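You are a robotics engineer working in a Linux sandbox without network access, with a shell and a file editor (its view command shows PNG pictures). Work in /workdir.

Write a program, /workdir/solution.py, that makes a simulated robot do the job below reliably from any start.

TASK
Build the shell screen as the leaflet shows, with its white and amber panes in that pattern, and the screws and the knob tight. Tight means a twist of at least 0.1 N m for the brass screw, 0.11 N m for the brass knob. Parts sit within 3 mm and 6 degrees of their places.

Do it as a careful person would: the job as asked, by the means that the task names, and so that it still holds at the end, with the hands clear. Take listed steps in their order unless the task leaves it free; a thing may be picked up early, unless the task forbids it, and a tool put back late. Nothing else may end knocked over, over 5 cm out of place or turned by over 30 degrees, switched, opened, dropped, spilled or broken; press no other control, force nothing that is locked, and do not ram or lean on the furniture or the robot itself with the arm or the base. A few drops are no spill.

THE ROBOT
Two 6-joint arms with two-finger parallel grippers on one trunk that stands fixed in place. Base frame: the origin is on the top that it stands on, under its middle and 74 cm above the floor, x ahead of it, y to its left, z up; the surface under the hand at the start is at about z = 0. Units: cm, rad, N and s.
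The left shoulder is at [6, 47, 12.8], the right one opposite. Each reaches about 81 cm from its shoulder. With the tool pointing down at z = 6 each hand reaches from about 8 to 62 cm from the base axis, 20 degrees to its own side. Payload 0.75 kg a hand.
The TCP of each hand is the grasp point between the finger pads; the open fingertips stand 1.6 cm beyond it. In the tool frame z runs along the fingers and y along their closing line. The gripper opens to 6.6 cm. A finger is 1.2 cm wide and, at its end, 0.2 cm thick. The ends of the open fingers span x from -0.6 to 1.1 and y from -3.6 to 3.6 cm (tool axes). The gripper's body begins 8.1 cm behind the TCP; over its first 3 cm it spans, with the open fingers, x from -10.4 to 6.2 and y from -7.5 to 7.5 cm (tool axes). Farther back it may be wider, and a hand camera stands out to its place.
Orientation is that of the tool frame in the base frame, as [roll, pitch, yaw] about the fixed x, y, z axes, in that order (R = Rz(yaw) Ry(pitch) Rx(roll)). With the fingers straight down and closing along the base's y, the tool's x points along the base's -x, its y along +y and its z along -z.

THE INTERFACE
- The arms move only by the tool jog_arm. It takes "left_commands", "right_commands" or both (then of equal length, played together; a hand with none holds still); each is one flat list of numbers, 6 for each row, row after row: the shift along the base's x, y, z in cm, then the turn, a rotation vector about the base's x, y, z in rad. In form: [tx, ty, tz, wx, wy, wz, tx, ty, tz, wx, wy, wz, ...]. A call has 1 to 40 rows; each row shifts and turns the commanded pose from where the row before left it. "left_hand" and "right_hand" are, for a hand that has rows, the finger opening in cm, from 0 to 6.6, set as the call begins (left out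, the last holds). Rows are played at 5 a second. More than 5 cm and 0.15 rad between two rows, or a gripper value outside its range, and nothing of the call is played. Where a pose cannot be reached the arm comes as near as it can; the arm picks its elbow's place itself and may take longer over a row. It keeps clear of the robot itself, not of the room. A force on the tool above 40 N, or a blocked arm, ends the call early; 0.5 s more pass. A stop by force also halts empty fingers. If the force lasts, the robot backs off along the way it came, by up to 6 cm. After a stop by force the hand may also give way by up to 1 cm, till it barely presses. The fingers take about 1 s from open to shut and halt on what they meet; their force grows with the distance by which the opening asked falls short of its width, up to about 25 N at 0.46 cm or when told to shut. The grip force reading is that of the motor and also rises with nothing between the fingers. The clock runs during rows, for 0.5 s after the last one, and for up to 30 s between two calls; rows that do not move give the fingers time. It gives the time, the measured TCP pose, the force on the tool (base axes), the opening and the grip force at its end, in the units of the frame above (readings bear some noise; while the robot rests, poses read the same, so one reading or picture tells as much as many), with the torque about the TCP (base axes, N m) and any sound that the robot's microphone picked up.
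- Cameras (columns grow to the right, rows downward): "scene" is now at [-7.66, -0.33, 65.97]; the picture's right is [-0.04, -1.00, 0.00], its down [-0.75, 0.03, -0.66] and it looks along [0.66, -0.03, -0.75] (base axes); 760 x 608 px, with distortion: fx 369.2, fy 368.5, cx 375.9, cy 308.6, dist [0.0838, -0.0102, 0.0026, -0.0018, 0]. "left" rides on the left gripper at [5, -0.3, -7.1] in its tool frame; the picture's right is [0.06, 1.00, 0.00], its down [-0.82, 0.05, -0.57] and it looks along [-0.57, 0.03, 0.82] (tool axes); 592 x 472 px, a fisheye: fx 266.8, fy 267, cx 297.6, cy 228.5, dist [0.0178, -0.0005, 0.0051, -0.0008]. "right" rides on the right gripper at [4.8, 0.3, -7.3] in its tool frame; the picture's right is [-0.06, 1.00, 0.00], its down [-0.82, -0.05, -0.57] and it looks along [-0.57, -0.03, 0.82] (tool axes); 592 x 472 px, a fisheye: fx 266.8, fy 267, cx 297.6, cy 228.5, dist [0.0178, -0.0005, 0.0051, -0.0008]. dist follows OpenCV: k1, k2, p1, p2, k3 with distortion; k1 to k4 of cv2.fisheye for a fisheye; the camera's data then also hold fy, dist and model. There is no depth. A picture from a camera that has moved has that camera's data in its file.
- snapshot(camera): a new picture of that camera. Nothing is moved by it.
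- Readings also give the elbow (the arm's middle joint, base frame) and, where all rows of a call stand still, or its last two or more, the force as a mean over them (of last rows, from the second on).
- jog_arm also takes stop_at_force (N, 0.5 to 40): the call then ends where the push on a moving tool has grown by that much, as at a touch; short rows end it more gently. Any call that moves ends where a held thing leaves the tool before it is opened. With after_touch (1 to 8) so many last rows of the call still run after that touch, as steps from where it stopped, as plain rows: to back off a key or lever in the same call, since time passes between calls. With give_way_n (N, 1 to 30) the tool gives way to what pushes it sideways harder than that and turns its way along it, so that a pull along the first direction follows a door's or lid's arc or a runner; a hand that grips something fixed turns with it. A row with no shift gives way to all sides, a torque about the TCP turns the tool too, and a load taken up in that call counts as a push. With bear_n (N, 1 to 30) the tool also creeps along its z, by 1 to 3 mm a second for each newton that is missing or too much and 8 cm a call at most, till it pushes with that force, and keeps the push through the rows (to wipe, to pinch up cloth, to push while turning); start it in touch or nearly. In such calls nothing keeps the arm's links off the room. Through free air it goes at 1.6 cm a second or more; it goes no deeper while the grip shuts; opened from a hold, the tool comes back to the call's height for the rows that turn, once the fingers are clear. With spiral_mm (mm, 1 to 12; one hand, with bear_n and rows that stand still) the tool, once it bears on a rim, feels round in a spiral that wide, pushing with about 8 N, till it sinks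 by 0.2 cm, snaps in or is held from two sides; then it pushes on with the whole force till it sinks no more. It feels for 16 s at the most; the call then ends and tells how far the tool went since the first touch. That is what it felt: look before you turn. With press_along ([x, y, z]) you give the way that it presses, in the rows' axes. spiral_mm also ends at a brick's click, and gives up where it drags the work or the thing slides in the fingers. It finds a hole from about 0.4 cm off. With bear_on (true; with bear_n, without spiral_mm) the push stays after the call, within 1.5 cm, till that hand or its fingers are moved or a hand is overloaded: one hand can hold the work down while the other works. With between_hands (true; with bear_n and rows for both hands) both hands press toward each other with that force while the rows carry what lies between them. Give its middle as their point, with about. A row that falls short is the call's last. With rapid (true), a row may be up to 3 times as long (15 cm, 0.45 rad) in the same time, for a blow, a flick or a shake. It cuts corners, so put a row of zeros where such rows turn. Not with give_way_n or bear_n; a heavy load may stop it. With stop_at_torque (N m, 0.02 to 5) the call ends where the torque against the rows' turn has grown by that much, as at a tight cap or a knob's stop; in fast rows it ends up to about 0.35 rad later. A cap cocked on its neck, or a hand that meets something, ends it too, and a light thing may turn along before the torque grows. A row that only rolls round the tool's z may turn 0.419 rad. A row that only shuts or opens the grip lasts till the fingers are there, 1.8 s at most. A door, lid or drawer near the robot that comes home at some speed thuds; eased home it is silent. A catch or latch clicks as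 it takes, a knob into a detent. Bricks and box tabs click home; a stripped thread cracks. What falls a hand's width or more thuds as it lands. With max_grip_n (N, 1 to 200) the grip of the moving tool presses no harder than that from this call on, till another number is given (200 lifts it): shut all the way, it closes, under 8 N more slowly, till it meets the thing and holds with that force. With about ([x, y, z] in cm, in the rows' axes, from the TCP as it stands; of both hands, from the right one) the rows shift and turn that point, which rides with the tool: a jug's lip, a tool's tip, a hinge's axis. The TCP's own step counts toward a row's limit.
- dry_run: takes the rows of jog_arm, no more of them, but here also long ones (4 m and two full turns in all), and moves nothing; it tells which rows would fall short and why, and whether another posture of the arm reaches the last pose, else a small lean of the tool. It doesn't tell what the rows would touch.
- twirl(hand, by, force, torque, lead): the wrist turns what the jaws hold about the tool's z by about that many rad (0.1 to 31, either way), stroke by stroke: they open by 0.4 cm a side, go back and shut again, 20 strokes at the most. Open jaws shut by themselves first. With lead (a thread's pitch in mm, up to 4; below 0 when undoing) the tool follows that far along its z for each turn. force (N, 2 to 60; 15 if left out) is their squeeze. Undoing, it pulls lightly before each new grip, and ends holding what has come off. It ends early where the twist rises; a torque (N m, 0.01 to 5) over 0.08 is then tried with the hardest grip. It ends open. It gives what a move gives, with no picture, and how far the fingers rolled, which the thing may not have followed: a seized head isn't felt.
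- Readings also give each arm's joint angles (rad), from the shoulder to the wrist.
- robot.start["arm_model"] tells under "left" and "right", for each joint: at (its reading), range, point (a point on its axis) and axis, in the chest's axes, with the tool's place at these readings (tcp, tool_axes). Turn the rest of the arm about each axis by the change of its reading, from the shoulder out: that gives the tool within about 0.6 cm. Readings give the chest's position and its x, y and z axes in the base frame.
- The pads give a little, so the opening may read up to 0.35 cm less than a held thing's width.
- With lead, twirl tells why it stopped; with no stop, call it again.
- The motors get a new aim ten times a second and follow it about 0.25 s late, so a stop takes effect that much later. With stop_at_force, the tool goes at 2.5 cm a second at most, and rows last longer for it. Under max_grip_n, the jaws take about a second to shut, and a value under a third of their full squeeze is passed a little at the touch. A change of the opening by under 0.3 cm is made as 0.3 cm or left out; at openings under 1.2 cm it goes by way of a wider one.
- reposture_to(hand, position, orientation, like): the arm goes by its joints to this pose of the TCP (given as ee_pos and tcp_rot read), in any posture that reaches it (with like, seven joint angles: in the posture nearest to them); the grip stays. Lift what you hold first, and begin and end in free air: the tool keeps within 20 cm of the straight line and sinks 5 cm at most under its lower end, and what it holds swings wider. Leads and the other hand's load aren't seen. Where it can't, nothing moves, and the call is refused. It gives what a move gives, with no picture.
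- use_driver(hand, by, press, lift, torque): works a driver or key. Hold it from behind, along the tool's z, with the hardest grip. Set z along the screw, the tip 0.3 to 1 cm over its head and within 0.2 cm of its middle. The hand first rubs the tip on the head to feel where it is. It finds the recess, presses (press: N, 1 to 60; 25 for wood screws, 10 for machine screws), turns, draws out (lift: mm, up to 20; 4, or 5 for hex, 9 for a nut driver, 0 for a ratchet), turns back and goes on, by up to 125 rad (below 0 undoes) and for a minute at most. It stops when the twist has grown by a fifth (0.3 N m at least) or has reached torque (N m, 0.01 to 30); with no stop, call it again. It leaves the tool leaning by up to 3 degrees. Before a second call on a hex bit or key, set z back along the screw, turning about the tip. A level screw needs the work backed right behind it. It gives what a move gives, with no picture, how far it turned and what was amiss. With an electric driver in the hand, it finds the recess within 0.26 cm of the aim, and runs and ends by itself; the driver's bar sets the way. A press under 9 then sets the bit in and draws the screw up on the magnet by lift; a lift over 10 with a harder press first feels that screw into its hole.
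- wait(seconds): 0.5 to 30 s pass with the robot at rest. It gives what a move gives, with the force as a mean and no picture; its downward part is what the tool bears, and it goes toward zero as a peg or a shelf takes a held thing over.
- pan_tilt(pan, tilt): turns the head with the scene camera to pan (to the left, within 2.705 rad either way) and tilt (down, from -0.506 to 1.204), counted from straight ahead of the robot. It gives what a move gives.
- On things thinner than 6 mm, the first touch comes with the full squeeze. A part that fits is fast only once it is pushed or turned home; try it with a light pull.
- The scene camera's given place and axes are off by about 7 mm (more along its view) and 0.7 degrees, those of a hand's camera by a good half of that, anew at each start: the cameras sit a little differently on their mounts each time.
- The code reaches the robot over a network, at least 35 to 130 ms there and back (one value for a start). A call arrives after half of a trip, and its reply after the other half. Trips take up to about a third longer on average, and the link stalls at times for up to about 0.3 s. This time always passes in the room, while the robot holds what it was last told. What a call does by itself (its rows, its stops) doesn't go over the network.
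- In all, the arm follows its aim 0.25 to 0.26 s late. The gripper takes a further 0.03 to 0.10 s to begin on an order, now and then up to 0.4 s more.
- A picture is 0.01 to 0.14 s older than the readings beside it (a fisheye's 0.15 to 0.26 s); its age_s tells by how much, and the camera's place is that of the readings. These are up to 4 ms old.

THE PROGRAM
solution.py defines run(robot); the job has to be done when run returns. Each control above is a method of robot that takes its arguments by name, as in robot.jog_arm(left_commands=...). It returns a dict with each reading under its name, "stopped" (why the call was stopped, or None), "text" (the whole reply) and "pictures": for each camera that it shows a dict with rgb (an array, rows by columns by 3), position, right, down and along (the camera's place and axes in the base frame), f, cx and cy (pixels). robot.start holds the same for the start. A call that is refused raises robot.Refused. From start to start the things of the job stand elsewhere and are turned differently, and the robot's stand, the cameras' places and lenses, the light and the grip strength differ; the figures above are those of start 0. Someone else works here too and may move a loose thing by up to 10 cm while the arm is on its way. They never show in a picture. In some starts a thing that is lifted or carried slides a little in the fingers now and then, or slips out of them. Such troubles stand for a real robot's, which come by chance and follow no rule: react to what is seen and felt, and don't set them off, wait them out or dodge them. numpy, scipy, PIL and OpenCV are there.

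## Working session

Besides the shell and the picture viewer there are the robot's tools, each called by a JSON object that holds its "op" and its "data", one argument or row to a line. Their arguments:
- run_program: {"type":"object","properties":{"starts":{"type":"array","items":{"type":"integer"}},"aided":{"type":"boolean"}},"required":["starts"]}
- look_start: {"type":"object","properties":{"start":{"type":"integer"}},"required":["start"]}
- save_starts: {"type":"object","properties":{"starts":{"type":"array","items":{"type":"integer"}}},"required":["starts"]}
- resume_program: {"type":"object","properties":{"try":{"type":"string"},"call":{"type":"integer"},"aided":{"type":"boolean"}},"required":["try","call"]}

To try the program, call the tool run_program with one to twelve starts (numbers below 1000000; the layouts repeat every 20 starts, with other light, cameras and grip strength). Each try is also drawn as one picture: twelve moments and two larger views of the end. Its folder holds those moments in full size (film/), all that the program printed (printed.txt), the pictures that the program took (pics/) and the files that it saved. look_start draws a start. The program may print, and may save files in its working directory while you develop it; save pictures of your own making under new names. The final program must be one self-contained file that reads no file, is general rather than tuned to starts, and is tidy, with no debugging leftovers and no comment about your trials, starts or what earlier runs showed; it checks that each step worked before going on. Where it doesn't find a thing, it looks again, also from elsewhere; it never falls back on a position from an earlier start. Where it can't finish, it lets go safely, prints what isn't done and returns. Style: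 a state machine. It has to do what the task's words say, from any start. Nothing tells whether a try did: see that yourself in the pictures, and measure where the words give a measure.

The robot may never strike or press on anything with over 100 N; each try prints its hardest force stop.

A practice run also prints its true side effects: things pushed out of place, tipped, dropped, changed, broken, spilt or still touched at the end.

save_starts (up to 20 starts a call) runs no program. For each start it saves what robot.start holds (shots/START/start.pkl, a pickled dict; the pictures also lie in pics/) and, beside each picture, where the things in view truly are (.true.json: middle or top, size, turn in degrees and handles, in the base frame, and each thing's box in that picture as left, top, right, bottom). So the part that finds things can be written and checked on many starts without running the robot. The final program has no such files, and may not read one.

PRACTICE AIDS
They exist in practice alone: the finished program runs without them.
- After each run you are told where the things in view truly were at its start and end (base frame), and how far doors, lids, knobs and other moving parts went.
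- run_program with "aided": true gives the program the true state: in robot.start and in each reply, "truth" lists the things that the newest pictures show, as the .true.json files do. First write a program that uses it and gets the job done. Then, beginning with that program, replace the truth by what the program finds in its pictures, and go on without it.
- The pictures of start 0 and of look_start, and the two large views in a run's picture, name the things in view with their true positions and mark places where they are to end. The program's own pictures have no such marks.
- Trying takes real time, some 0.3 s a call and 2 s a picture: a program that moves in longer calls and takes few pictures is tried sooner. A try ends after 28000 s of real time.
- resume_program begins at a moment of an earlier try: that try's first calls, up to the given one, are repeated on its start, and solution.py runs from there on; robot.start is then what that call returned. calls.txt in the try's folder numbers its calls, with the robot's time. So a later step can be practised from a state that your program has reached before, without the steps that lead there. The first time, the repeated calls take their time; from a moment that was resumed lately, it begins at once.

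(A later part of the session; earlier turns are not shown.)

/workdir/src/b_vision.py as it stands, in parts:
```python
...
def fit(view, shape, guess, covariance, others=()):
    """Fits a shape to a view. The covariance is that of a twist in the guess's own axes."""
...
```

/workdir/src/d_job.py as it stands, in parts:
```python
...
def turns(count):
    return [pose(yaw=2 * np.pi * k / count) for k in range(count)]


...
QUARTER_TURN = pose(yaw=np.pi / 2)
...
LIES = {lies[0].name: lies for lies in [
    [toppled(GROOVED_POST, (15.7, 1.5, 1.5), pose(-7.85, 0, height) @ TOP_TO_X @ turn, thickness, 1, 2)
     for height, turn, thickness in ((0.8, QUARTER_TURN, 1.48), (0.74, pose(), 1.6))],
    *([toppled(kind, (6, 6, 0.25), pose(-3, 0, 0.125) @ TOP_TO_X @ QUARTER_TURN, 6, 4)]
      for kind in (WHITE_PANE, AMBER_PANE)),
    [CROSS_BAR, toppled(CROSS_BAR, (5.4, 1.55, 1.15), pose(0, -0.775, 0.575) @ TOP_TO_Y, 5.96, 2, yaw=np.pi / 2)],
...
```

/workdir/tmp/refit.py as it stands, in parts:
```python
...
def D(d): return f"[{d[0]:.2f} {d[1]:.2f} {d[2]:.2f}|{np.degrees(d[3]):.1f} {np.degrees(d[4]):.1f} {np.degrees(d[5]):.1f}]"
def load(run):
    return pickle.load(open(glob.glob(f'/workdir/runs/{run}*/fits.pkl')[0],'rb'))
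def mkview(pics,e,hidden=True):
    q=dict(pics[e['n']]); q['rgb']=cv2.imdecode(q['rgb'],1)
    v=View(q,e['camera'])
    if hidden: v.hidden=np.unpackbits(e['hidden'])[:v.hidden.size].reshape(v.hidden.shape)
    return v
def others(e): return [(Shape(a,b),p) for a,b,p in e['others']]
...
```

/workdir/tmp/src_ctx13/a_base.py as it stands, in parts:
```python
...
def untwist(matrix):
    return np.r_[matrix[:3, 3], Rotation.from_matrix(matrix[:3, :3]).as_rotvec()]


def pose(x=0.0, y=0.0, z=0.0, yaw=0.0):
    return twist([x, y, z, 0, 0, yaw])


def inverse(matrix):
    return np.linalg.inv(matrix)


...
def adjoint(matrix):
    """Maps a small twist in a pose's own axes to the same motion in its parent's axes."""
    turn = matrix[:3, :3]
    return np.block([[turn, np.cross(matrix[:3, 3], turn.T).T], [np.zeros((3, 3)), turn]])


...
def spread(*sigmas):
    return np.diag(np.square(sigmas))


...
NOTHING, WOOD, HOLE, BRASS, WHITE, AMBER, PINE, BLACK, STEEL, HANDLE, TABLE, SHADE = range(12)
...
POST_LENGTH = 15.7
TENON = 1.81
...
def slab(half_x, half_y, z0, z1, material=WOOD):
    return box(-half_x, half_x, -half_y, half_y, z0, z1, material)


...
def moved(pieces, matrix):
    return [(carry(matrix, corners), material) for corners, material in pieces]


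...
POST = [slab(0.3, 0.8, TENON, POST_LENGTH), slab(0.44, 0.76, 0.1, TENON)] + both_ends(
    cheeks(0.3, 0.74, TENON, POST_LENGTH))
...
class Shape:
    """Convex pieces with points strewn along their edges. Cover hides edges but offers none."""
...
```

```bash
cd /workdir && sed -n '/DROPPED/,$p' runs/042_start0/printed.txt | cut -c1-220 | head -150
```

```text
   DROPPED post [([22.7, 14.5, 3.0], 43.0, 84), ([38.0, 19.8, 8.3], -100.0, 0)]
CARRY: dev drop
== #63 t=147 RECOVER step 0 post frame (23.05,3.08,0.00|-0.0,-0.0,16.0)
   #64 grip (0,) w 0.0 force 12.7
   #65 grip (1.5,) w 1.49 force 0.0
   #66 left -> (22.00,31.00,26.00|0.0,-0.0,-34.4) err [0.12 -0.02 0.07|-0.3 -0.4 0.1] F [0.1, 0.7, -2.2] w 1.49 
   #67 grip (6.48,) w 6.49 force 0.0
== #68 t=159 PARK step 0 post frame (23.02,3.15,0.00|-0.0,0.0,16.0)
== #68 t=159 FIND step 0 post frame (23.02,3.15,0.00|-0.0,0.0,16.0)
   #70 left -> (37.84,19.70,21.19|0.0,0.0,-126.4) err [0.03 -0.07 0.38|-0.4 -1.1 -0.0] F [1.8, -1.6, 1.1] w 4.6 
   #71 fit ON_HOLDER score 0.86 at (38.11,20.09,0.48|-0.0,0.0,79.5) moved [0.13 0.01 0.07|0.0 0.0 3.2] sd [0.03 0.03 0.13|0.4 0.4 0.9]
   #71 fit ON_HOLDER score 0.85 at (38.11,20.09,0.48|-0.0,0.0,79.8) moved [0.12 -0.04 0.07|-0.0 0.0 -19.1] sd [0.03 0.03 0.13|0.4 0.4 0.9]
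   #71 fit ON_HOLDER score 0.85 at (38.11,20.09,0.48|-0.0,0.0,80.1) moved [0.10 -0.09 0.07|-0.0 0.0 -41.2] sd [0.03 0.03 0.13|0.4 0.4 0.9]
   #71 fit ON_HOLDER score 0.65 at (38.28,19.87,0.41|0.0,0.0,169.3) moved [-0.21 -0.04 -0.00|0.0 -0.0 25.4] sd [0.03 0.04 0.15|0.4 0.4 1.1]
   #71 fit ON_HOLDER score 0.65 at (38.28,19.87,0.41|0.0,0.0,169.7) moved [-0.21 0.04 -0.00|-0.0 -0.0 3.3] sd [0.03 0.04 0.15|0.4 0.4 1.1]
   #71 fit ON_HOLDER score 0.63 at (38.28,19.87,0.41|0.0,0.0,170.1) moved [-0.18 0.12 -0.00|-0.0 -0.0 -18.8] sd [0.03 0.04 0.15|0.4 0.4 1.1]
   #71 fit ON_HOLDER score 0.64 at (38.29,19.87,0.41|0.0,0.0,170.6) moved [-0.12 0.18 -0.00|-0.0 -0.0 -40.8] sd [0.03 0.04 0.15|0.4 0.4 1.1]
   #71 fit ON_HOLDER score 0.85 at (38.11,20.10,0.48|0.0,-0.0,-100.7) moved [-0.12 -0.06 0.07|-0.0 -0.0 25.4] sd [0.03 0.03 0.13|0.4 0.4 0.9]
   #71 fit 6 score 0.85 at (38.10,20.07,0.57|0.0,0.1,79.8) moved [-0.02 0.01 0.00|0.0 0.1 0.3] sd [0.06 0.06 0.04|0.2 0.2 0.9]
   #71 fit 6 score 0.46 at (38.02,20.09,0.56|-0.1,0.0,98.8) moved [0.02 0.09 -0.01|-0.1 -0.0 -3.3] sd [0.06 0.07 0.04|0.3 0.3 1.6]
   #71 fit 6 score 0.40 at (37.94,20.03,0.56|-0.2,-0.2,122.3) moved [0.04 0.18 -0.00|-0.3 -0.2 -2.3] sd [0.08 0.09 0.04|0.4 0.3 1.8]
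   #71 fit 6 score 0.36 at (38.08,20.18,0.57|0.1,-0.3,147.8) moved [0.07 -0.05 0.00|0.1 -0.4 0.8] sd [0.07 0.07 0.04|0.3 0.3 1.7]
   #71 fit 6 score 0.59 at (38.14,20.04,0.57|0.5,-0.0,169.5) moved [-0.04 0.05 0.00|0.4 -0.0 -0.1] sd [0.08 0.07 0.04|0.3 0.3 1.3]
   #71 fit 6 score 0.48 at (37.96,20.08,0.56|0.1,-0.2,-166.9) moved [0.15 -0.02 -0.00|0.1 -0.2 1.1] sd [0.06 0.06 0.04|0.3 0.3 1.2]
   #71 fit 6 score 0.34 at (37.78,20.30,0.57|0.8,0.3,-147.4) moved [0.16 -0.35 0.00|0.8 0.3 -2.0] sd [0.12 0.08 0.04|0.3 0.4 1.5]
   #71 fit 6 score 0.43 at (38.06,20.16,0.57|-0.2,0.1,-122.1) moved [-0.03 -0.08 0.00|-0.2 0.2 0.9] sd [0.10 0.07 0.04|0.3 0.4 2.0]
== #71 t=169 GRASP step 0 post frame (23.02,3.15,0.00|-0.0,0.0,16.0)
   #72 left -> (38.04,19.73,18.27|0.0,-0.0,-100.2) err [0.03 0.09 -0.11|0.1 -0.1 -0.2] F [3.6, -2.1, 1.1] w 3.59 
   #73 fit ON_HOLDER score 0.88 at (38.14,20.00,0.51|-0.0,0.0,79.4) moved [-0.08 -0.05 0.02|0.0 -0.0 -0.1] sd [0.03 0.02 0.07|0.4 0.4 0.7]
   #73 fit ON_HOLDER score 0.89 at (38.14,20.00,0.51|-0.0,0.0,79.7) moved [-0.10 -0.01 0.02|-0.0 -0.0 -22.4] sd [0.03 0.02 0.07|0.4 0.4 0.7]
   #73 fit ON_HOLDER score 0.87 at (38.14,20.00,0.51|-0.0,0.0,79.9) moved [-0.10 0.02 0.02|-0.0 -0.0 -44.7] sd [0.03 0.02 0.07|0.4 0.4 0.7]
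   #73 fit ON_HOLDER score 0.64 at (37.90,19.85,0.49|-0.0,0.0,168.9) moved [0.05 0.32 0.00|-0.1 0.0 21.8] sd [0.03 0.03 0.08|0.4 0.4 1.0]
   #73 fit ON_HOLDER score 0.64 at (37.90,19.85,0.49|0.0,0.0,169.4) moved [0.16 0.28 0.00|-0.0 0.0 -0.1] sd [0.03 0.03 0.08|0.4 0.4 1.0]
   #73 fit ON_HOLDER score 0.64 at (37.90,19.84,0.49|0.0,0.0,170.0) moved [0.26 0.20 0.00|-0.0 0.0 -22.0] sd [0.03 0.03 0.08|0.4 0.4 1.0]
   #73 fit ON_HOLDER score 0.87 at (38.14,20.00,0.51|-0.0,-0.0,-101.0) moved [0.03 0.09 0.02|-0.0 0.0 44.4] sd [0.02 0.02 0.07|0.4 0.4 0.6]
   #73 fit ON_HOLDER score 0.88 at (38.14,20.00,0.51|-0.0,-0.0,-100.8) moved [0.06 0.08 0.02|-0.0 0.0 22.1] sd [0.03 0.02 0.07|0.4 0.4 0.7]
   #73 fit 6 score 0.92 at (38.15,19.97,0.57|-0.1,0.2,79.5) moved [-0.03 -0.01 -0.02|-0.1 0.2 -0.2] sd [0.09 0.04 0.03|0.1 0.3 0.7]
   #73 fit 6 score 0.38 at (38.26,20.00,0.59|-0.0,-0.0,97.0) moved [-0.03 -0.12 0.00|-0.0 -0.0 -5.2] sd [0.10 0.07 0.04|0.2 0.4 1.9]
   #73 fit 6 score 0.36 at (38.04,19.69,0.59|-0.4,-0.2,130.3) moved [-0.19 0.27 0.00|-0.4 -0.2 5.6] sd [0.05 0.06 0.04|0.3 0.2 1.2]
   #73 fit 6 score 0.41 at (38.02,20.00,0.59|-0.1,-0.0,147.1) moved [0.10 0.07 0.00|-0.1 -0.0 -0.1] sd [0.07 0.10 0.04|0.4 0.3 1.3]
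   #73 fit 6 score 0.52 at (38.19,20.12,0.60|0.2,0.1,171.1) moved [-0.03 -0.12 0.01|0.2 0.1 1.4] sd [0.05 0.10 0.04|0.4 0.2 1.0]
   #73 fit 6 score 0.40 at (38.25,19.95,0.59|0.0,0.1,-169.1) moved [-0.10 0.07 0.00|-0.0 0.1 -1.3] sd [0.07 0.09 0.04|0.4 0.3 1.3]
   #73 fit 6 score 0.41 at (38.05,19.68,0.58|-0.1,0.2,-141.8) moved [0.26 0.21 -0.00|-0.1 0.2 3.5] sd [0.06 0.05 0.04|0.2 0.2 1.1]
   #73 fit 6 score 0.40 at (38.02,20.07,0.59|0.1,0.0,-118.8) moved [0.01 -0.14 0.00|0.0 0.0 4.0] sd [0.10 0.07 0.04|0.3 0.4 1.8]
   #74 left -> (38.08,19.63,16.07|0.0,-0.0,-100.5) err [0.14 -0.10 0.04|0.1 -0.1 0.1] F [4.0, -4.2, 1.7] w 3.59 
   #75 left -> (38.08,19.63,15.27|0.0,-0.0,-100.5) err [0.09 -0.03 0.07|-0.1 -0.1 -0.0] F [2.1, -1.4, 0.5] w 3.59 
   #76 grip (0, 200) w 1.55 force 24.8
   #77 left -> (38.15,19.60,19.34|0.1,-0.1,-100.6) err [-0.07 0.10 -0.27|0.1 0.2 0.3] F [-0.3, 1.1, -1.2] w 1.53 
   #78 fit POST score 0.82 at (38.07,20.04,4.28|-0.0,-0.3,-100.3) moved [0.15 0.02 -0.05|0.1 -0.4 0.0] sd [0.05 0.03 0.05|0.1 0.2 0.5]
   #78 find_held held (-0.23,0.02,-14.83|0.1,-0.4,0.0) 
== #78 t=182 CARRY step 0 post frame (23.02,3.15,0.00|-0.0,0.0,16.0)
   #79 right -> (24.19,-13.16,13.00|0.0,-37.2,106.0) err [-0.04 -0.03 0.15|-0.1 -0.7 -0.1] F [-2.2, -2.2, -1.7] w 6.49 
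   #80 left -> (17.90,10.00,19.33|-0.1,0.4,16.0) err [-0.06 -0.11 -0.06|-0.6 0.0 -0.1] F [0.2, 2.6, -2.7] w 1.53 
   #81 left -> (20.10,2.31,19.33|-0.1,0.4,16.0) err [-0.24 -0.10 -0.02|-0.4 -0.0 0.3] F [-3.4, 10.0, -7.2] w 1.53 
   #82 fit FRAME score 0.92 at (23.09,3.09,0.05|-0.1,-0.0,15.9) moved [0.05 -0.08 0.05|-0.1 -0.0 -0.1] sd [0.01 0.01 0.02|0.0 0.1 0.0]
   #83 fit FRAME score 0.88 at (23.16,3.08,0.08|0.0,-0.2,15.8) moved [0.09 -0.08 0.08|0.0 -0.2 -0.1] sd [0.01 0.02 0.02|0.1 0.1 0.1]
   #82 fit POST score 0.00 at (19.53,2.00,4.52|-0.3,-0.0,16.2) moved [0.00 -0.00 0.00|-0.0 0.0 0.0] sd [0.43 0.21 0.10|0.9 1.7 0.6]
   #83 fit POST score 0.97 at (19.59,1.92,4.49|-0.7,0.1,16.2) moved [0.03 -0.10 -0.03|-0.4 0.1 0.0] sd [0.02 0.17 0.07|0.7 0.2 0.6]
   #83 find_held held (-0.20,-0.08,-14.85|-0.3,-0.3,0.0) 
   #83 sight_both foot -0.25 -0.17 1.56 rot [-0.7   0.08  0.34] held [ 0.2  -0.08 14.85] 
== #83 t=196 INSERT step 0 post frame (23.03,3.07,0.02|-0.0,0.0,15.9)
   #84 left -> (20.05,2.23,18.28|0.3,0.3,15.8) err [-0.03 -0.05 0.03|-0.5 0.1 -0.1] F [0.0, 0.2, -0.5] w 1.53 
   #87 fit FRAME score 0.92 at (23.01,3.06,0.01|-0.1,0.0,15.9) moved [-0.02 -0.00 -0.01|-0.0 0.0 0.0] sd [0.01 0.01 0.02|0.0 0.1 0.0]
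   #88 fit FRAME score 0.88 at (23.03,3.05,0.03|-0.1,0.0,15.9) moved [-0.00 -0.03 0.01|-0.0 -0.0 0.0] sd [0.01 0.02 0.01|0.1 0.1 0.1]
   #87 fit POST score 0.71 at (19.87,2.05,3.55|-0.2,-0.0,15.9) moved [-0.01 0.10 -0.01|0.4 -0.1 0.0] sd [0.04 0.03 0.05|0.1 0.2 0.4]
   #88 fit POST score 0.93 at (19.88,2.06,3.56|-0.2,-0.0,15.9) moved [0.02 -0.00 0.02|0.0 -0.0 0.0] sd [0.02 0.04 0.06|0.2 0.1 0.5]
   #88 find_held held (-0.19,0.02,-14.85|0.1,-0.4,0.1) 
   #88 sight_both foot 0.08 -0.10 0.63 rot [-0.13 -0.05  0.01] held [ 0.19  0.02 14.85] 
   #89 aim [0 0] calls 6 foot 0.06 -0.14 0.66 rot [-0.21  0.04 -0.04] held [ 0.19  0.02 14.85] 
   #90 dip 1.36 (20.24,1.97,17.26|0.8,0.3,15.8) F [3.2, -7.5, 2.2]
   #91 fit FRAME score 0.90 at (23.04,3.06,0.02|-0.1,0.0,15.8) moved [0.02 0.00 -0.00|-0.0 -0.0 -0.0] sd [0.02 0.01 0.02|0.0 0.1 0.0]
   #92 fit FRAME score 0.88 at (23.03,3.04,0.02|-0.1,0.0,15.9) moved [-0.00 -0.02 0.00|-0.0 0.0 0.0] sd [0.01 0.02 0.01|0.1 0.1 0.1]
   #91 fit POST score 0.60 at (19.78,2.16,2.43|1.3,0.3,15.8) moved [-0.11 0.09 -0.02|0.3 0.4 -0.0] sd [0.08 0.03 0.05|0.1 0.4 0.4]
   #92 fit POST score 0.91 at (19.84,2.17,2.43|1.3,0.2,15.8) moved [0.06 -0.00 0.00|-0.0 -0.2 0.0] sd [0.03 0.04 0.07|0.2 0.2 0.5]
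   #92 find_held held (-0.24,0.11,-14.86|0.4,-0.2,0.0) 
   #92 sight_both foot 0.06 0.02 -0.50 rot [ 1.32  0.14 -0.02] held [ 0.24  0.11 14.86] 
   #93 left -> (20.06,2.23,15.38|-0.5,0.2,15.8) err [-0.07 0.01 0.58|-0.7 -0.4 -0.2] F [-2.1, 5.3, -1.5] w 1.55 T
   #94 grip (3.1,) w 3.15 force 0.0
   #95 left -> (19.98,2.22,21.00|-1.4,-0.0,15.6) err [0.01 0.01 -0.12|-0.0 0.1 0.1] F [-3.8, 9.2, -6.2] w 3.15 
== #95 t=214 CHECK step 0 post frame (23.03,3.05,0.02|-0.1,0.0,15.8)
   #96 left -> (22.00,31.00,26.00|0.0,-0.0,-34.4) err [0.04 -0.02 0.26|-0.1 -0.7 -0.2] F [2.0, -2.8, 4.6] w 3.15 
   #97 right -> (24.16,-13.24,22.84|0.0,-37.2,105.8) err [-0.27 -0.19 0.18|-0.1 -0.5 -0.1] F [0.0, 0.2, 0.4] w 6.49 
   #98 fit FRAME score 0.86 at (22.94,3.09,0.00|-0.1,0.0,16.0) moved [-0.08 0.06 -0.02|-0.0 0.0 0.2] sd [0.01 0.02 0.02|0.1 0.1 0.1]
   #98 fit POST score 0.84 at (19.72,2.16,1.10|0.0,-0.0,16.0) moved [-0.01 -0.00 -0.02|0.1 -0.0 -0.0] sd [0.04 0.05 0.07|0.5 0.2 0.6]
== #98 t=221 PARK step 1 post frame (22.98,3.09,0.02|-0.1,0.0,16.0)
== #98 t=221 FIND step 1 post frame (22.98,3.09,0.02|-0.1,0.0,16.0)
   #100 left -> (20.00,30.00,26.00|0.0,-5.7,-0.0) err [-0.03 -0.03 0.08|-0.7 -0.2 -0.0] F [1.9, -3.6, 2.8] w 6.59 
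   #101 fit ON_HOLDER score 0.54 at (26.16,22.26,0.40|-0.0,-0.0,-10.7) moved [-0.13 0.24 -0.00|-0.0 -0.0 -0.7] sd [0.06 0.05 0.10|0.4 0.4 1.5]
   #101 fit ON_HOLDER score 0.54 at (26.16,22.26,0.40|0.0,-0.0,-9.9) moved [-0.03 0.27 -0.00|0.0 -0.0 -22.4] sd [0.06 0.05 0.10|0.4 0.4 1.5]
   #101 fit ON_HOLDER score 0.99 at (26.33,22.04,0.41|-0.0,0.0,78.2) moved [0.09 -0.02 0.01|-0.0 0.0 43.2] sd [0.05 0.06 0.10|0.4 0.4 1.3]
   #101 fit ON_HOLDER score 0.98 at (26.33,22.04,0.41|-0.0,0.0,78.8) moved [0.07 -0.05 0.01|-0.0 0.0 21.3] sd [0.05 0.06 0.10|0.4 0.4 1.3]
   #101 fit ON_HOLDER score 0.99 at (26.33,22.05,0.42|-0.0,0.0,79.3) moved [0.06 -0.07 0.02|-0.0 0.0 -0.7] sd [0.04 0.05 0.10|0.4 0.4 1.2]
   #101 fit ON_HOLDER score 0.98 at (26.33,22.04,0.42|-0.0,0.0,79.9) moved [0.03 -0.09 0.02|-0.0 0.0 -22.6] sd [0.04 0.06 0.10|0.4 0.4 1.3]
   #101 fit ON_HOLDER score 0.46 at (26.13,22.24,0.39|0.0,-0.0,165.3) moved [0.26 -0.04 -0.01|0.0 -0.0 40.3] sd [0.07 0.06 0.10|0.4 0.4 2.0]
   #101 fit ON_HOLDER score 0.51 at (26.16,22.26,0.40|0.0,-0.0,168.4) moved [0.21 -0.17 -0.00|0.0 -0.0 20.9] sd [0.06 0.05 0.10|0.4 0.4 1.6]
   #101 fit 6 score 0.08 at (26.30,22.01,0.50|-0.0,0.0,79.3) moved [-0.05 0.02 -0.00|-0.0 -0.0 0.0] sd [0.13 0.19 0.04|0.6 0.5 2.8]
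   #101 fit 6 score 0.08 at (26.34,22.06,0.50|-0.0,0.0,101.8) moved [0.01 -0.01 0.00|-0.0 -0.0 0.0] sd [0.16 0.16 0.04|0.6 0.5 2.8]
   #101 fit 6 score 0.08 at (26.37,22.11,0.50|0.0,0.1,124.2) moved [0.02 -0.07 0.00|0.0 0.0 -0.1] sd [0.19 0.12 0.04|0.5 0.6 2.8]
   #101 fit 6 score 0.07 at (26.33,22.06,0.50|0.0,0.0,146.7) moved [-0.00 -0.01 0.00|-0.0 -0.0 -0.0] sd [0.20 0.12 0.04|0.5 0.6 2.8]
   #101 fit 6 score 0.13 at (26.24,21.85,0.50|-0.1,0.1,169.2) moved [0.05 0.21 0.00|-0.1 0.0 -0.1] sd [0.18 0.11 0.04|0.5 0.6 2.8]
   #101 fit 6 score 0.06 at (26.30,22.00,0.50|-0.0,0.1,-168.2) moved [0.04 0.04 0.00|-0.0 0.0 0.1] sd [0.16 0.17 0.04|0.6 0.6 2.8]
   #101 fit 6 score 0.05 at (26.34,22.07,0.50|0.0,-0.0,-145.8) moved [-0.02 -0.01 0.00|0.0 -0.0 -0.0] sd [0.15 0.19 0.04|0.6 0.5 2.8]
   #101 fit 6 score 0.10 at (26.30,22.01,0.50|0.0,0.0,-123.1) moved [0.05 0.00 -0.00|-0.0 0.0 0.1] sd [0.11 0.20 0.04|0.6 0.5 2.8]
   #101 fit ON_HOLDER score 0.90 at (38.13,19.81,0.41|-0.0,0.0,78.8) moved [0.34 -0.04 0.01|-0.0 0.0 4.8] sd [0.06 0.10 0.10|0.4 0.4 2.0]
   #101 fit ON_HOLDER score 0.90 at (38.13,19.86,0.41|-0.0,0.0,80.2) moved [0.34 -0.17 0.01|-0.0 0.0 -16.3] sd [0.06 0.10 0.10|0.4 0.4 2.0]
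   #101 fit ON_HOLDER score 0.23 at (37.47,19.83,0.38|-0.0,0.0,123.0) moved [0.55 0.30 -0.02|-0.0 0.0 4.0] sd [0.13 0.10 0.10|0.4 0.4 4.1]
   #101 fit ON_HOLDER score 0.50 at (38.00,19.96,0.39|0.0,0.0,163.3) moved [0.29 -0.36 -0.01|0.0 0.0 21.8] sd [0.11 0.09 0.10|0.4 0.4 3.0]
   #101 fit ON_HOLDER score 0.50 at (37.98,20.02,0.39|0.0,0.0,168.2) moved [0.17 -0.49 -0.01|0.0 0.0 4.2] sd [0.10 0.08 0.10|0.4 0.4 2.4]
   #101 fit ON_HOLDER score 0.58 at (37.90,19.82,0.39|-0.0,-0.0,173.2) moved [0.06 -0.33 -0.01|-0.0 -0.0 -13.3] sd [0.11 0.08 0.10|0.4 0.4 2.7]
   #101 fit ON_HOLDER score 0.24 at (38.02,19.36,0.40|-0.0,0.0,-154.3) moved [0.05 0.13 0.00|-0.0 0.0 -3.3] sd [0.13 0.13 0.10|0.4 0.4 4.1]
   #101 fit ON_HOLDER score 0.90 at (38.14,19.81,0.40|0.0,-0.0,-103.2) moved [-0.33 -0.09 0.00|0.0 -0.0 25.3] sd [0.07 0.10 0.10|0.4 0.4 2.3]
   #101 fit 6 score 0.08 at (38.05,19.61,0.48|0.1,0.3,-103.0) moved [0.21 -0.05 0.00|0.1 0.3 0.2] sd [0.11 0.18 0.04|0.5 0.5 2.8]
   #101 fit 6 score 0.08 at (38.08,19.69,0.48|0.1,0.1,-80.6) moved [0.11 -0.08 0.00|0.1 0.2 0.1] sd [0.14 0.17 0.04|0.5 0.5 2.8]
   #101 fit 6 score 0.08 at (38.08,19.68,0.48|0.2,0.1,-58.2) moved [0.08 -0.12 0.00|0.2 0.2 -0.0] sd [0.17 0.14 0.04|0.5 0.5 2.8]
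   #101 fit 6 score 0.06 at (38.17,19.89,0.48|-0.1,-0.1,-35.7) moved [-0.02 0.08 -0.00|-0.1 -0.0 0.0] sd [0.19 0.12 0.04|0.5 0.6 2.8]
   #101 fit 6 score 0.12 at (38.05,19.56,0.48|0.5,-0.1,-13.2) moved [-0.03 -0.27 0.00|0.5 -0.1 -0.0] sd [0.18 0.11 0.04|0.4 0.5 2.8]
   #101 fit 6 score 0.09 at (38.07,19.66,0.48|0.2,-0.2,9.3) moved [-0.09 -0.14 0.00|0.2 -0.2 0.0] sd [0.17 0.14 0.04|0.5 0.5 2.8]
   #101 fit 6 score 0.07 at (38.09,19.69,0.48|0.1,-0.1,31.8) moved [-0.10 -0.08 0.00|0.1 -0.2 0.0] sd [0.14 0.17 0.04|0.5 0.5 2.8]
   #101 fit 6 score 0.07 at (38.14,19.80,0.48|-0.0,-0.0,54.4) moved [-0.01 -0.01 0.00|0.0 -0.1 0.1] sd [0.12 0.17 0.04|0.6 0.5 2.7]
   #101 fit ON_HOLDER score 0.71 at (24.32,31.43,0.40|-0.0,0.0,79.6) moved [0.06 0.47 -0.00|-0.0 0.0 5.6] sd [0.05 0.04 0.10|0.4 0.4 1.2]
   #101 fit ON_HOLDER score 0.70 at (24.31,31.42,0.40|-0.0,0.0,80.1) moved [0.22 0.41 -0.00|-0.0 0.0 -16.4] sd [0.05 0.04 0.10|0.4 0.4 1.2]
   #101 fit ON_HOLDER score 0.69 at (24.31,31.42,0.40|-0.0,-0.0,80.7) moved [0.36 0.30 -0.00|-0.0 -0.0 -38.3] sd [0.05 0.04 0.10|0.4 0.4 1.2]
   #101 fit ON_HOLDER score 0.70 at (24.16,31.66,0.39|0.0,0.0,169.3) moved [0.72 0.05 -0.01|0.0 0.0 27.8] sd [0.04 0.04 0.10|0.4 0.4 1.1]
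   #101 fit ON_HOLDER score 0.70 at (24.15,31.66,0.39|0.0,0.0,169.8) moved [0.69 -0.23 -0.01|0.0 0.0 5.8] sd [0.04 0.05 0.10|0.4 0.4 1.1]
   #101 fit ON_HOLDER score 0.71 at (24.15,31.65,0.39|0.0,0.0,170.2) moved [0.55 -0.47 -0.01|0.0 0.0 -16.3] sd [0.04 0.05 0.10|0.4 0.4 1.1]
   #101 fit ON_HOLDER score 0.70 at (24.15,31.64,0.40|-0.0,0.0,170.7) moved [0.34 -0.64 -0.00|0.0 0.0 -38.3] sd [0.04 0.05 0.10|0.4 0.4 1.1]
   #101 fit ON_HOLDER score 0.71 at (24.32,31.44,0.40|0.0,-0.0,-101.1) moved [0.12 -0.45 -0.00|0.0 -0.0 27.4] sd [0.05 0.04 0.10|0.4 0.4 1.3]
   #101 fit 6 score 0.10 at (24.37,31.43,0.48|0.1,0.0,79.6) moved [0.01 -0.05 0.00|0.1 -0.0 0.1] sd [0.11 0.14 0.04|0.5 0.4 2.7]
   #101 fit 6 score 0.14 at (24.29,31.45,0.48|-0.1,-0.1,101.7) moved [0.02 0.02 -0.00|-0.1 -0.1 -0.4] sd [0.10 0.14 0.04|0.5 0.4 2.6]
   #101 fit 6 score 0.12 at (24.30,31.40,0.48|-0.0,0.0,124.7) moved [-0.02 0.03 -0.00|-0.0 0.0 0.2] sd [0.11 0.13 0.04|0.5 0.4 2.6]
   #101 fit 6 score 0.10 at (24.28,31.50,0.48|-0.1,0.1,147.0) moved [0.07 -0.04 -0.00|-0.1 0.0 -0.1] sd [0.13 0.12 0.04|0.5 0.5 2.7]
   #101 fit 6 score 0.10 at (24.24,31.52,0.48|0.1,0.2,169.6) moved [0.09 -0.07 -0.00|0.1 0.2 0.1] sd [0.14 0.11 0.04|0.4 0.5 2.6]
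   #101 fit 6 score 0.13 at (24.29,31.53,0.48|0.2,0.0,-168.0) moved [0.01 -0.10 -0.00|0.2 0.0 -0.0] sd [0.14 0.10 0.04|0.4 0.5 2.6]
   #101 fit 6 score 0.09 at (24.30,31.44,0.48|0.0,0.0,-145.5) moved [0.01 -0.01 -0.00|0.0 0.0 -0.1] sd [0.14 0.11 0.04|0.4 0.5 2.7]
   #101 fit 6 score 0.11 at (24.26,31.44,0.48|0.1,0.1,-123.0) moved [0.03 -0.05 -0.00|0.1 0.1 -0.1] sd [0.12 0.12 0.04|0.4 0.5 2.6]
   #101 fit ON_HOLDER score 0.85 at (33.47,29.71,0.39|0.0,0.0,79.9) moved [-0.08 0.28 -0.01|0.0 0.0 -2.1] sd [0.06 0.07 0.10|0.4 0.4 1.7]
   #101 fit ON_HOLDER score 0.84 at (33.47,29.71,0.39|0.0,0.0,80.4) moved [0.03 0.28 -0.01|0.0 0.0 -24.1] sd [0.04 0.07 0.10|0.4 0.4 1.4]
   #101 fit ON_HOLDER score 0.38 at (33.75,29.51,0.40|-0.0,-0.0,124.3) moved [-0.19 0.14 -0.00|-0.0 -0.0 -2.7] sd [0.08 0.09 0.10|0.4 0.4 2.6]
   #101 fit ON_HOLDER score 0.71 at (33.69,29.88,0.39|0.0,-0.0,168.2) moved [0.12 -0.08 -0.01|0.0 -0.0 18.7] sd [0.08 0.06 0.10|0.4 0.4 2.0]
   #101 fit ON_HOLDER score 0.66 at (33.69,29.87,0.39|0.0,-0.0,170.3) moved [0.08 -0.11 -0.01|0.0 -0.0 -1.7] sd [0.08 0.06 0.10|0.4 0.4 1.9]
   #101 fit ON_HOLDER score 0.50 at (33.63,29.75,0.40|-0.0,0.0,177.6) moved [0.12 -0.03 0.00|-0.0 0.0 -16.9] sd [0.08 0.09 0.10|0.4 0.4 3.1]
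   #101 fit ON_HOLDER score 0.34 at (33.59,29.82,0.39|-0.0,0.0,-141.3) moved [0.08 -0.15 -0.01|-0.0 0.0 1.7] sd [0.08 0.09 0.10|0.4 0.4 2.7]
   #101 fit ON_HOLDER score 0.82 at (33.46,29.71,0.39|-0.0,-0.0,-101.0) moved [0.18 -0.23 -0.01|-0.0 -0.0 19.5] sd [0.04 0.07 0.10|0.4 0.4 1.6]
   #101 fit 6 score 0.15 at (33.47,29.74,0.47|0.0,0.0,79.8) moved [0.03 -0.00 0.00|0.0 0.0 -0.1] sd [0.10 0.19 0.04|0.6 0.4 2.7]
   #101 fit 6 score 0.29 at (33.48,29.63,0.47|0.1,-0.1,102.6) moved [-0.08 0.01 0.00|0.0 -0.1 0.2] sd [0.08 0.16 0.04|0.5 0.4 2.3]
   #101 fit 6 score 0.29 at (33.36,29.75,0.46|-0.2,0.2,124.6) moved [0.10 0.06 -0.01|-0.2 0.2 -0.3] sd [0.10 0.12 0.04|0.4 0.4 2.2]
   #101 fit 6 score 0.26 at (33.38,29.71,0.46|-0.2,0.1,148.1) moved [0.07 0.04 -0.01|-0.3 0.1 0.7] sd [0.13 0.09 0.04|0.4 0.5 2.2]
   #101 fit 6 score 0.24 at (33.22,29.72,0.46|-0.1,0.5,169.9) moved [0.25 0.04 -0.01|-0.1 0.5 -0.0] sd [0.14 0.10 0.04|0.4 0.5 2.7]
   #101 fit 6 score 0.29 at (33.26,29.68,0.46|0.1,0.4,-167.1) moved [0.21 -0.02 -0.01|0.1 0.4 0.5] sd [0.13 0.08 0.04|0.4 0.5 2.3]
   #101 fit 6 score 0.24 at (33.38,29.74,0.46|-0.1,0.3,-144.7) moved [0.06 -0.07 -0.01|-0.1 0.3 0.4] sd [0.12 0.10 0.04|0.4 0.4 2.2]
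```

```bash
cd /workdir && python3 tmp/fv.py 042_start0 110 124 127 136 138 140 -c 3 -g 1.3
```

```text
(no output)
```

View /workdir/tmp/a.png

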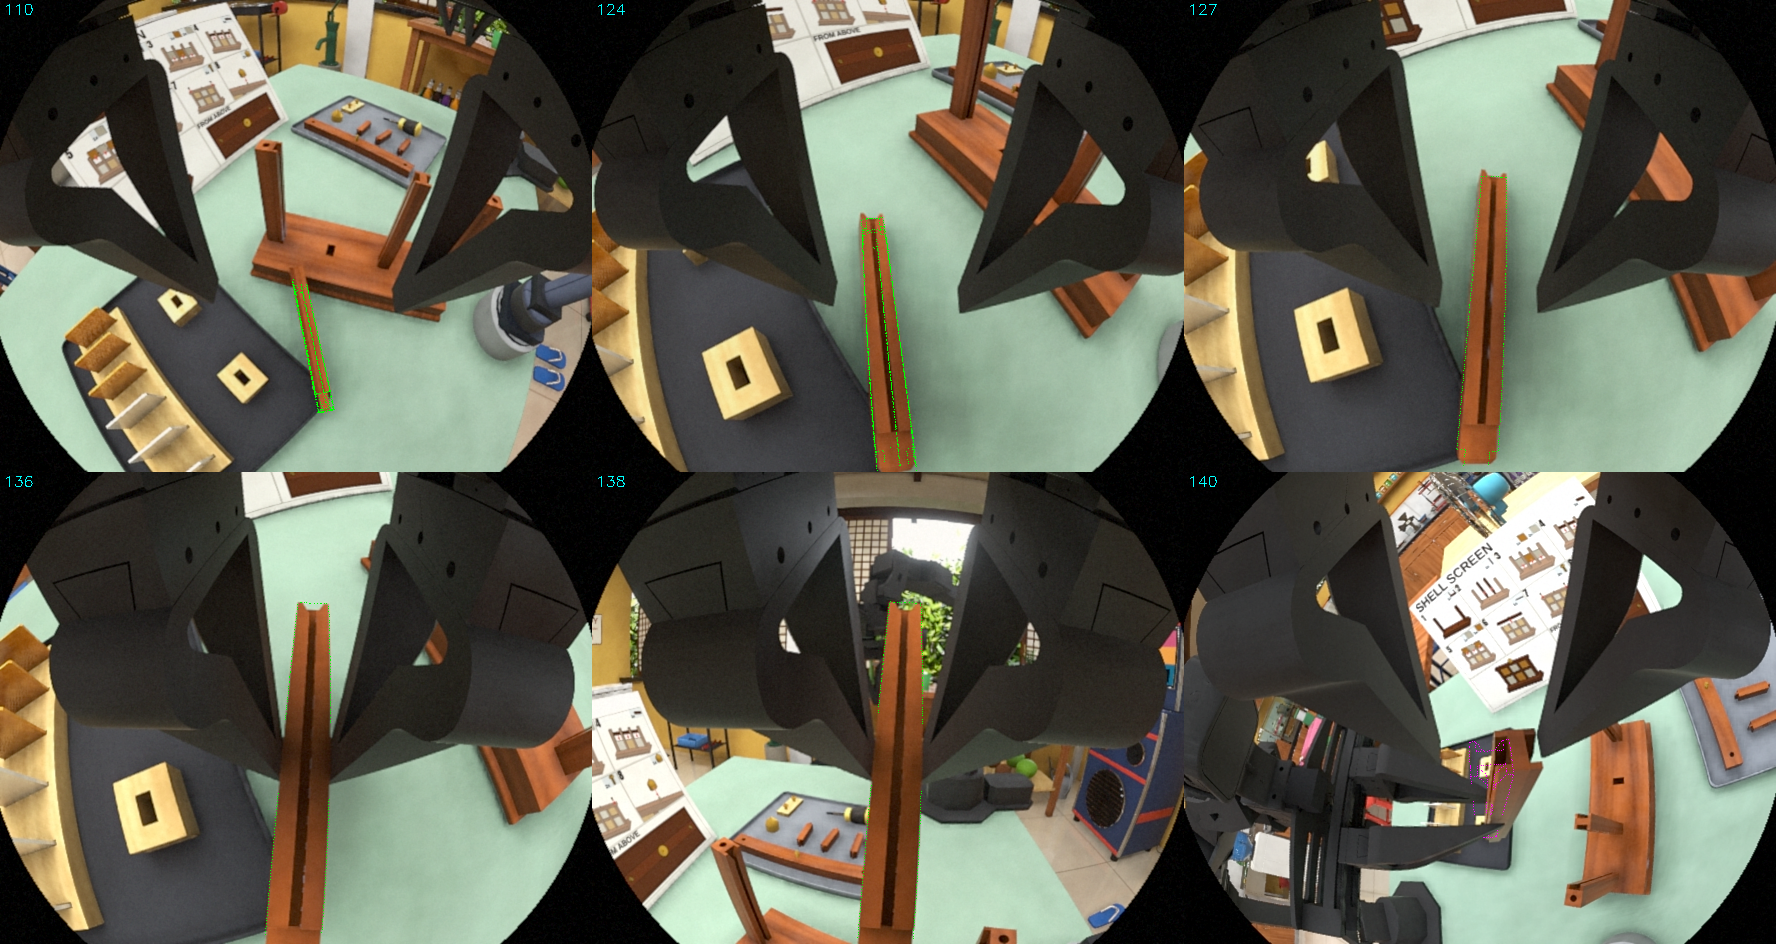

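```bash
cd /workdir && cat > tmp/t1.py <<'E'
exec(open('/workdir/tmp/refit.py').read())
pics,log=load('042_start0')
GR=POST+[slab(0.5,0.16,TENON+0.1,POST_LENGTH-1,HOLE)]
for n in (110,124,127):
    es=[e for e in log if e['n']==n]
    e=max(es,key=lambda e:e['score']); v=mkview(pics,e)
    for name,pieces in (('plain',POST),('dark',GR)):
      for lie in LIES['post']:
        sc=[fit(v,Shape(moved(pieces,lie.lying)),e['pose']@t,e['cov'],others(e)) for t in turns(2)]
        print(n,name,lie.thickness,[round(f.score,2) for f in sc],[D(untwist(inverse(e['pose']@t)@f.pose)) for f,t in zip(sc,turns(2))])
for e in log:
    if e['n'] in (140,): 
        v=mkview(pics,e); print(e['score'],D(np.sqrt(np.diag(e['cov']))))
        for turn in (pose(),QUARTER_TURN):
          for s in (0.2,0.4,0.7):
            to=adjoint(pose(z=14))
            f=fit(v,Shape(POST),e['guess']@turn,to@spread(s,s,s/2,.03,.03,.03)@to.T); print(s,round(f.score,2),D(untwist(inverse(e['guess']@turn@pose(z=14))@f.pose@pose(z=14))))
E
python3 tmp/t1.py; grep -nE "^   #1(2[7-9]|3[0-9]|4[0-9]|5[0-2]) |^== #1[2-5]" runs/042_start0/printed.txt | cut -c1-200
```

```text
110 plain 1.48 [np.float64(0.75), np.float64(0.61)] ['[-0.20 0.04 0.36|0.1 -2.3 0.2]', '[0.18 0.00 -0.04|-0.0 -0.2 -0.1]']
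110 plain 1.6 [np.float64(0.62), np.float64(0.59)] ['[-0.27 0.05 0.05|0.1 -0.1 -0.0]', '[0.18 -0.06 0.10|-0.1 0.1 -0.2]']
110 dark 1.48 [np.float64(0.75), np.float64(0.61)] ['[-0.20 0.04 0.36|0.1 -2.3 0.2]', '[0.18 0.00 -0.04|-0.0 -0.2 -0.1]']
110 dark 1.6 [np.float64(0.58), np.float64(0.54)] ['[-0.24 -0.14 -1.10|0.1 0.4 -0.5]', '[0.26 0.16 -1.27|-0.1 -0.1 -0.5]']
124 plain 1.48 [np.float64(0.72), np.float64(0.7)] ['[0.02 0.02 0.20|0.0 1.9 -0.1]', '[-0.09 -0.01 0.10|-0.1 -0.4 -0.1]']
124 plain 1.6 [np.float64(0.73), np.float64(0.67)] ['[0.06 0.01 -0.49|0.3 1.6 -0.1]', '[-0.09 0.01 -0.65|-0.2 0.2 -0.1]']
124 dark 1.48 [np.float64(0.72), np.float64(0.7)] ['[0.02 0.02 0.20|0.0 1.9 -0.1]', '[-0.09 -0.01 0.10|-0.1 -0.4 -0.1]']
124 dark 1.6 [np.float64(0.85), np.float64(0.82)] ['[0.09 -0.04 -1.02|0.4 -4.1 0.5]', '[-0.19 0.05 -0.94|-0.0 6.2 0.5]']
127 plain 1.48 [np.float64(0.68), np.float64(0.67)] ['[-0.03 0.00 0.03|0.0 -0.1 0.0]', '[-0.09 -0.00 0.03|-0.0 0.1 -0.0]']
127 plain 1.6 [np.float64(0.63), np.float64(0.6)] ['[-0.04 0.01 -0.26|0.0 0.0 -0.0]', '[0.01 -0.01 -0.21|-0.0 0.0 -0.2]']
127 dark 1.48 [np.float64(0.68), np.float64(0.67)] ['[-0.03 0.00 0.03|0.0 -0.1 0.0]', '[-0.09 -0.00 0.03|-0.0 0.1 -0.0]']
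127 dark 1.6 [np.float64(0.62), np.float64(0.61)] ['[0.18 0.02 -0.24|0.0 -0.0 -0.1]', '[0.02 -0.01 -0.20|-0.0 0.0 -0.2]']
0.11807125708443066 [0.20 0.20 0.10|0.9 0.9 0.9]
0.2 0.12 [0.06 0.09 -0.00|0.1 -0.8 0.4]
0.4 0.31 [0.55 -0.85 -0.04|0.3 -0.6 -2.3]
0.7 0.2 [1.04 -0.86 -0.17|0.7 -0.1 0.0]
0.2 0.42 [-0.93 -0.29 0.18|1.4 -0.5 -0.9]
0.4 0.75 [-0.79 0.17 0.97|0.4 -1.0 0.7]
0.7 0.82 [-0.77 0.22 1.06|0.3 -0.9 0.8]
437:== #125 t=299 GRASP step 1 post frame (23.22,-2.96,0.01|0.0,-0.0,-16.2)
439:   #127 fit 6 score 0.68 at (23.04,14.66,1.92|0.1,11.1,-38.2) moved [0.01 -0.01 0.05|0.0 -0.1 0.1] sd [0.07 0.01 0.05|0.4 0.4 0.1]
440:   #128 left -> (23.59,14.22,4.52|0.1,11.1,-38.2) err [0.04 -0.02 0.07|-0.3 -0.2 0.2] F [-1.6, 3.1, -0.6] w 3.51 
441:   #129 left -> (23.59,14.22,3.72|0.1,11.1,-38.2) err [0.09 -0.16 0.03|-0.1 -0.1 -0.1] F [2.8, -2.0, -0.4] w 3.51 
442:   #130 left -> (23.59,14.22,3.72|0.1,11.1,-38.2) err [-0.07 0.09 -0.06|0.3 0.1 -0.0] F [-1.8, 3.2, -2.7] w 3.51 
443:   #131 left -> (23.59,14.22,3.72|0.1,11.1,-38.2) err [-0.06 0.08 -0.03|0.3 0.1 -0.0] F [0.3, -0.7, -1.4] w 3.51 
444:   #132 left -> (23.59,14.22,3.72|0.1,11.1,-38.2) err [-0.04 0.06 -0.02|0.3 0.0 0.1] F [-1.9, 3.0, -2.6] w 3.51 
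445:   #133 left -> (23.59,14.22,3.02|0.1,11.1,-38.2) err [0.09 -0.15 -0.04|0.1 0.0 0.1] F [1.2, -0.5, -1.2] w 3.51 T
446:   #134 grip (0, 200) w 1.53 force 25.5
447:   #135 left -> (23.64,14.04,7.01|-0.0,11.2,-38.2) err [-0.01 -0.00 -0.07|0.2 0.2 0.2] F [-1.0, 1.1, -2.0] w 1.53 
448:   #136 fit POST score 0.95 at (16.83,19.41,7.30|97.1,0.0,51.7) moved [0.06 -0.97 0.00|-4.4 -0.4 0.0] sd [0.01 0.06 0.08|0.4 0.0 0.7]
449:   #136 find_held held (-8.50,0.06,-1.39|85.6,-0.0,89.6) 
450:== #136 t=317 PARK step 1 post frame (23.22,-2.96,0.01|0.0,-0.0,-16.2)
451:== #136 t=317 HAND_OVER step 1 post frame (23.22,-2.96,0.01|0.0,-0.0,-16.2)
452:   #137 left -> (20.00,0.00,28.00|-0.3,-42.8,-89.5) err [-0.15 0.20 0.65|-0.6 -0.3 -0.1] F [0.4, -0.8, -1.3] w 1.53 
453:   #138 fit POST score 0.92 at (19.87,5.44,21.58|41.0,-0.2,-0.1) moved [-0.01 -0.20 -0.12|-1.2 0.1 0.0] sd [0.01 0.06 0.08|0.4 0.0 0.8]
454:   #138 find_held held (-8.61,0.05,-1.60|84.3,-0.0,89.7) 
455:   #139 right -> (20.16,-6.17,34.94|41.0,-0.2,-0.1) err [0.08 -0.05 0.18|0.2 -0.2 0.1] F [2.3, 3.1, 2.5] w 3.59 
456:   #140 fit POST score 0.12 at (19.91,5.48,21.61|40.9,-0.2,0.0) moved [0.03 0.05 -0.00|-0.2 0.1 0.1] sd [0.14 0.12 0.09|0.5 0.5 0.8]
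457:   #141 right -> (20.17,-4.73,33.28|41.0,-0.2,-0.1) err [-0.00 -0.17 0.15|0.1 -0.2 0.3] F [0.9, 2.0, 3.2] w 3.59 
458:   #142 right -> (20.17,-4.20,32.67|41.0,-0.2,-0.1) err [-0.15 -0.07 0.02|-0.1 -0.1 0.4] F [1.1, 0.2, 0.0] w 3.59 
459:   #143 right -> (20.17,-4.20,32.67|41.0,-0.2,-0.1) err [-0.11 -0.06 0.03|-0.1 0.1 0.2] F [-0.1, -0.3, -1.2] w 3.59 
460:   #144 right -> (20.17,-4.20,32.67|41.0,-0.2,-0.1) err [0.04 0.01 0.06|0.3 -0.1 -0.3] F [1.8, 3.8, 3.9] w 3.59 
461:   #145 grip (0,) w 1.53 force 25.4
462:   #146 grip (3.5300000000000002,) w 3.53 force 0.0
463:   #147 left -> (19.87,3.71,32.23|-0.1,-43.3,-89.9) err [-0.07 0.21 0.34|-0.2 0.0 0.4] F [-1.6, 4.8, -5.2] w 3.53 
464:   #148 left -> (22.00,31.00,26.00|0.0,-0.0,-34.4) err [-0.07 -0.06 -0.20|-0.3 -0.0 0.3] F [0.5, -1.1, 0.6] w 3.53 
465:   #149 right -> (20.27,-18.23,32.69|41.0,-0.5,-0.3) err [0.05 0.13 -0.04|0.1 -0.3 -0.3] F [1.3, 2.6, 3.6] w 1.43 
466:   #150 right -> (15.00,-20.00,20.00|-0.0,-0.0,0.0) err [0.13 0.16 -0.17|0.1 0.4 -0.3] F [1.1, 0.2, -0.9] w 1.43 
467:   #151 fit POST score 0.39 at (14.44,-19.81,5.07|0.3,1.1,-0.1) moved [-0.13 0.01 -0.01|0.2 0.5 0.2] sd [0.08 0.05 0.08|0.2 0.4 0.5]
468:   #151 fit POST score 0.39 at (14.44,-19.79,4.99|0.5,1.2,0.1) moved [-0.13 0.03 -0.10|0.4 0.6 0.4] sd [0.08 0.06 0.12|0.2 0.4 1.6]
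470:== #151 t=354 RECOVER step 1 post frame (23.22,-2.96,0.01|0.0,-0.0,-16.2)
471:   #152 grip (5.029999999999999,) w 5.04 force 0.1
473:== #154 t=358 PARK step 1 post frame (23.23,-2.96,0.00|-0.0,-0.0,-16.3)
474:== #154 t=358 CARRY step 1 post frame (23.23,-2.96,0.00|-0.0,-0.0,-16.3)
484:== #159 t=368 INSERT step 1 post frame (23.18,-2.95,0.01|-0.0,0.0,-16.1)
```

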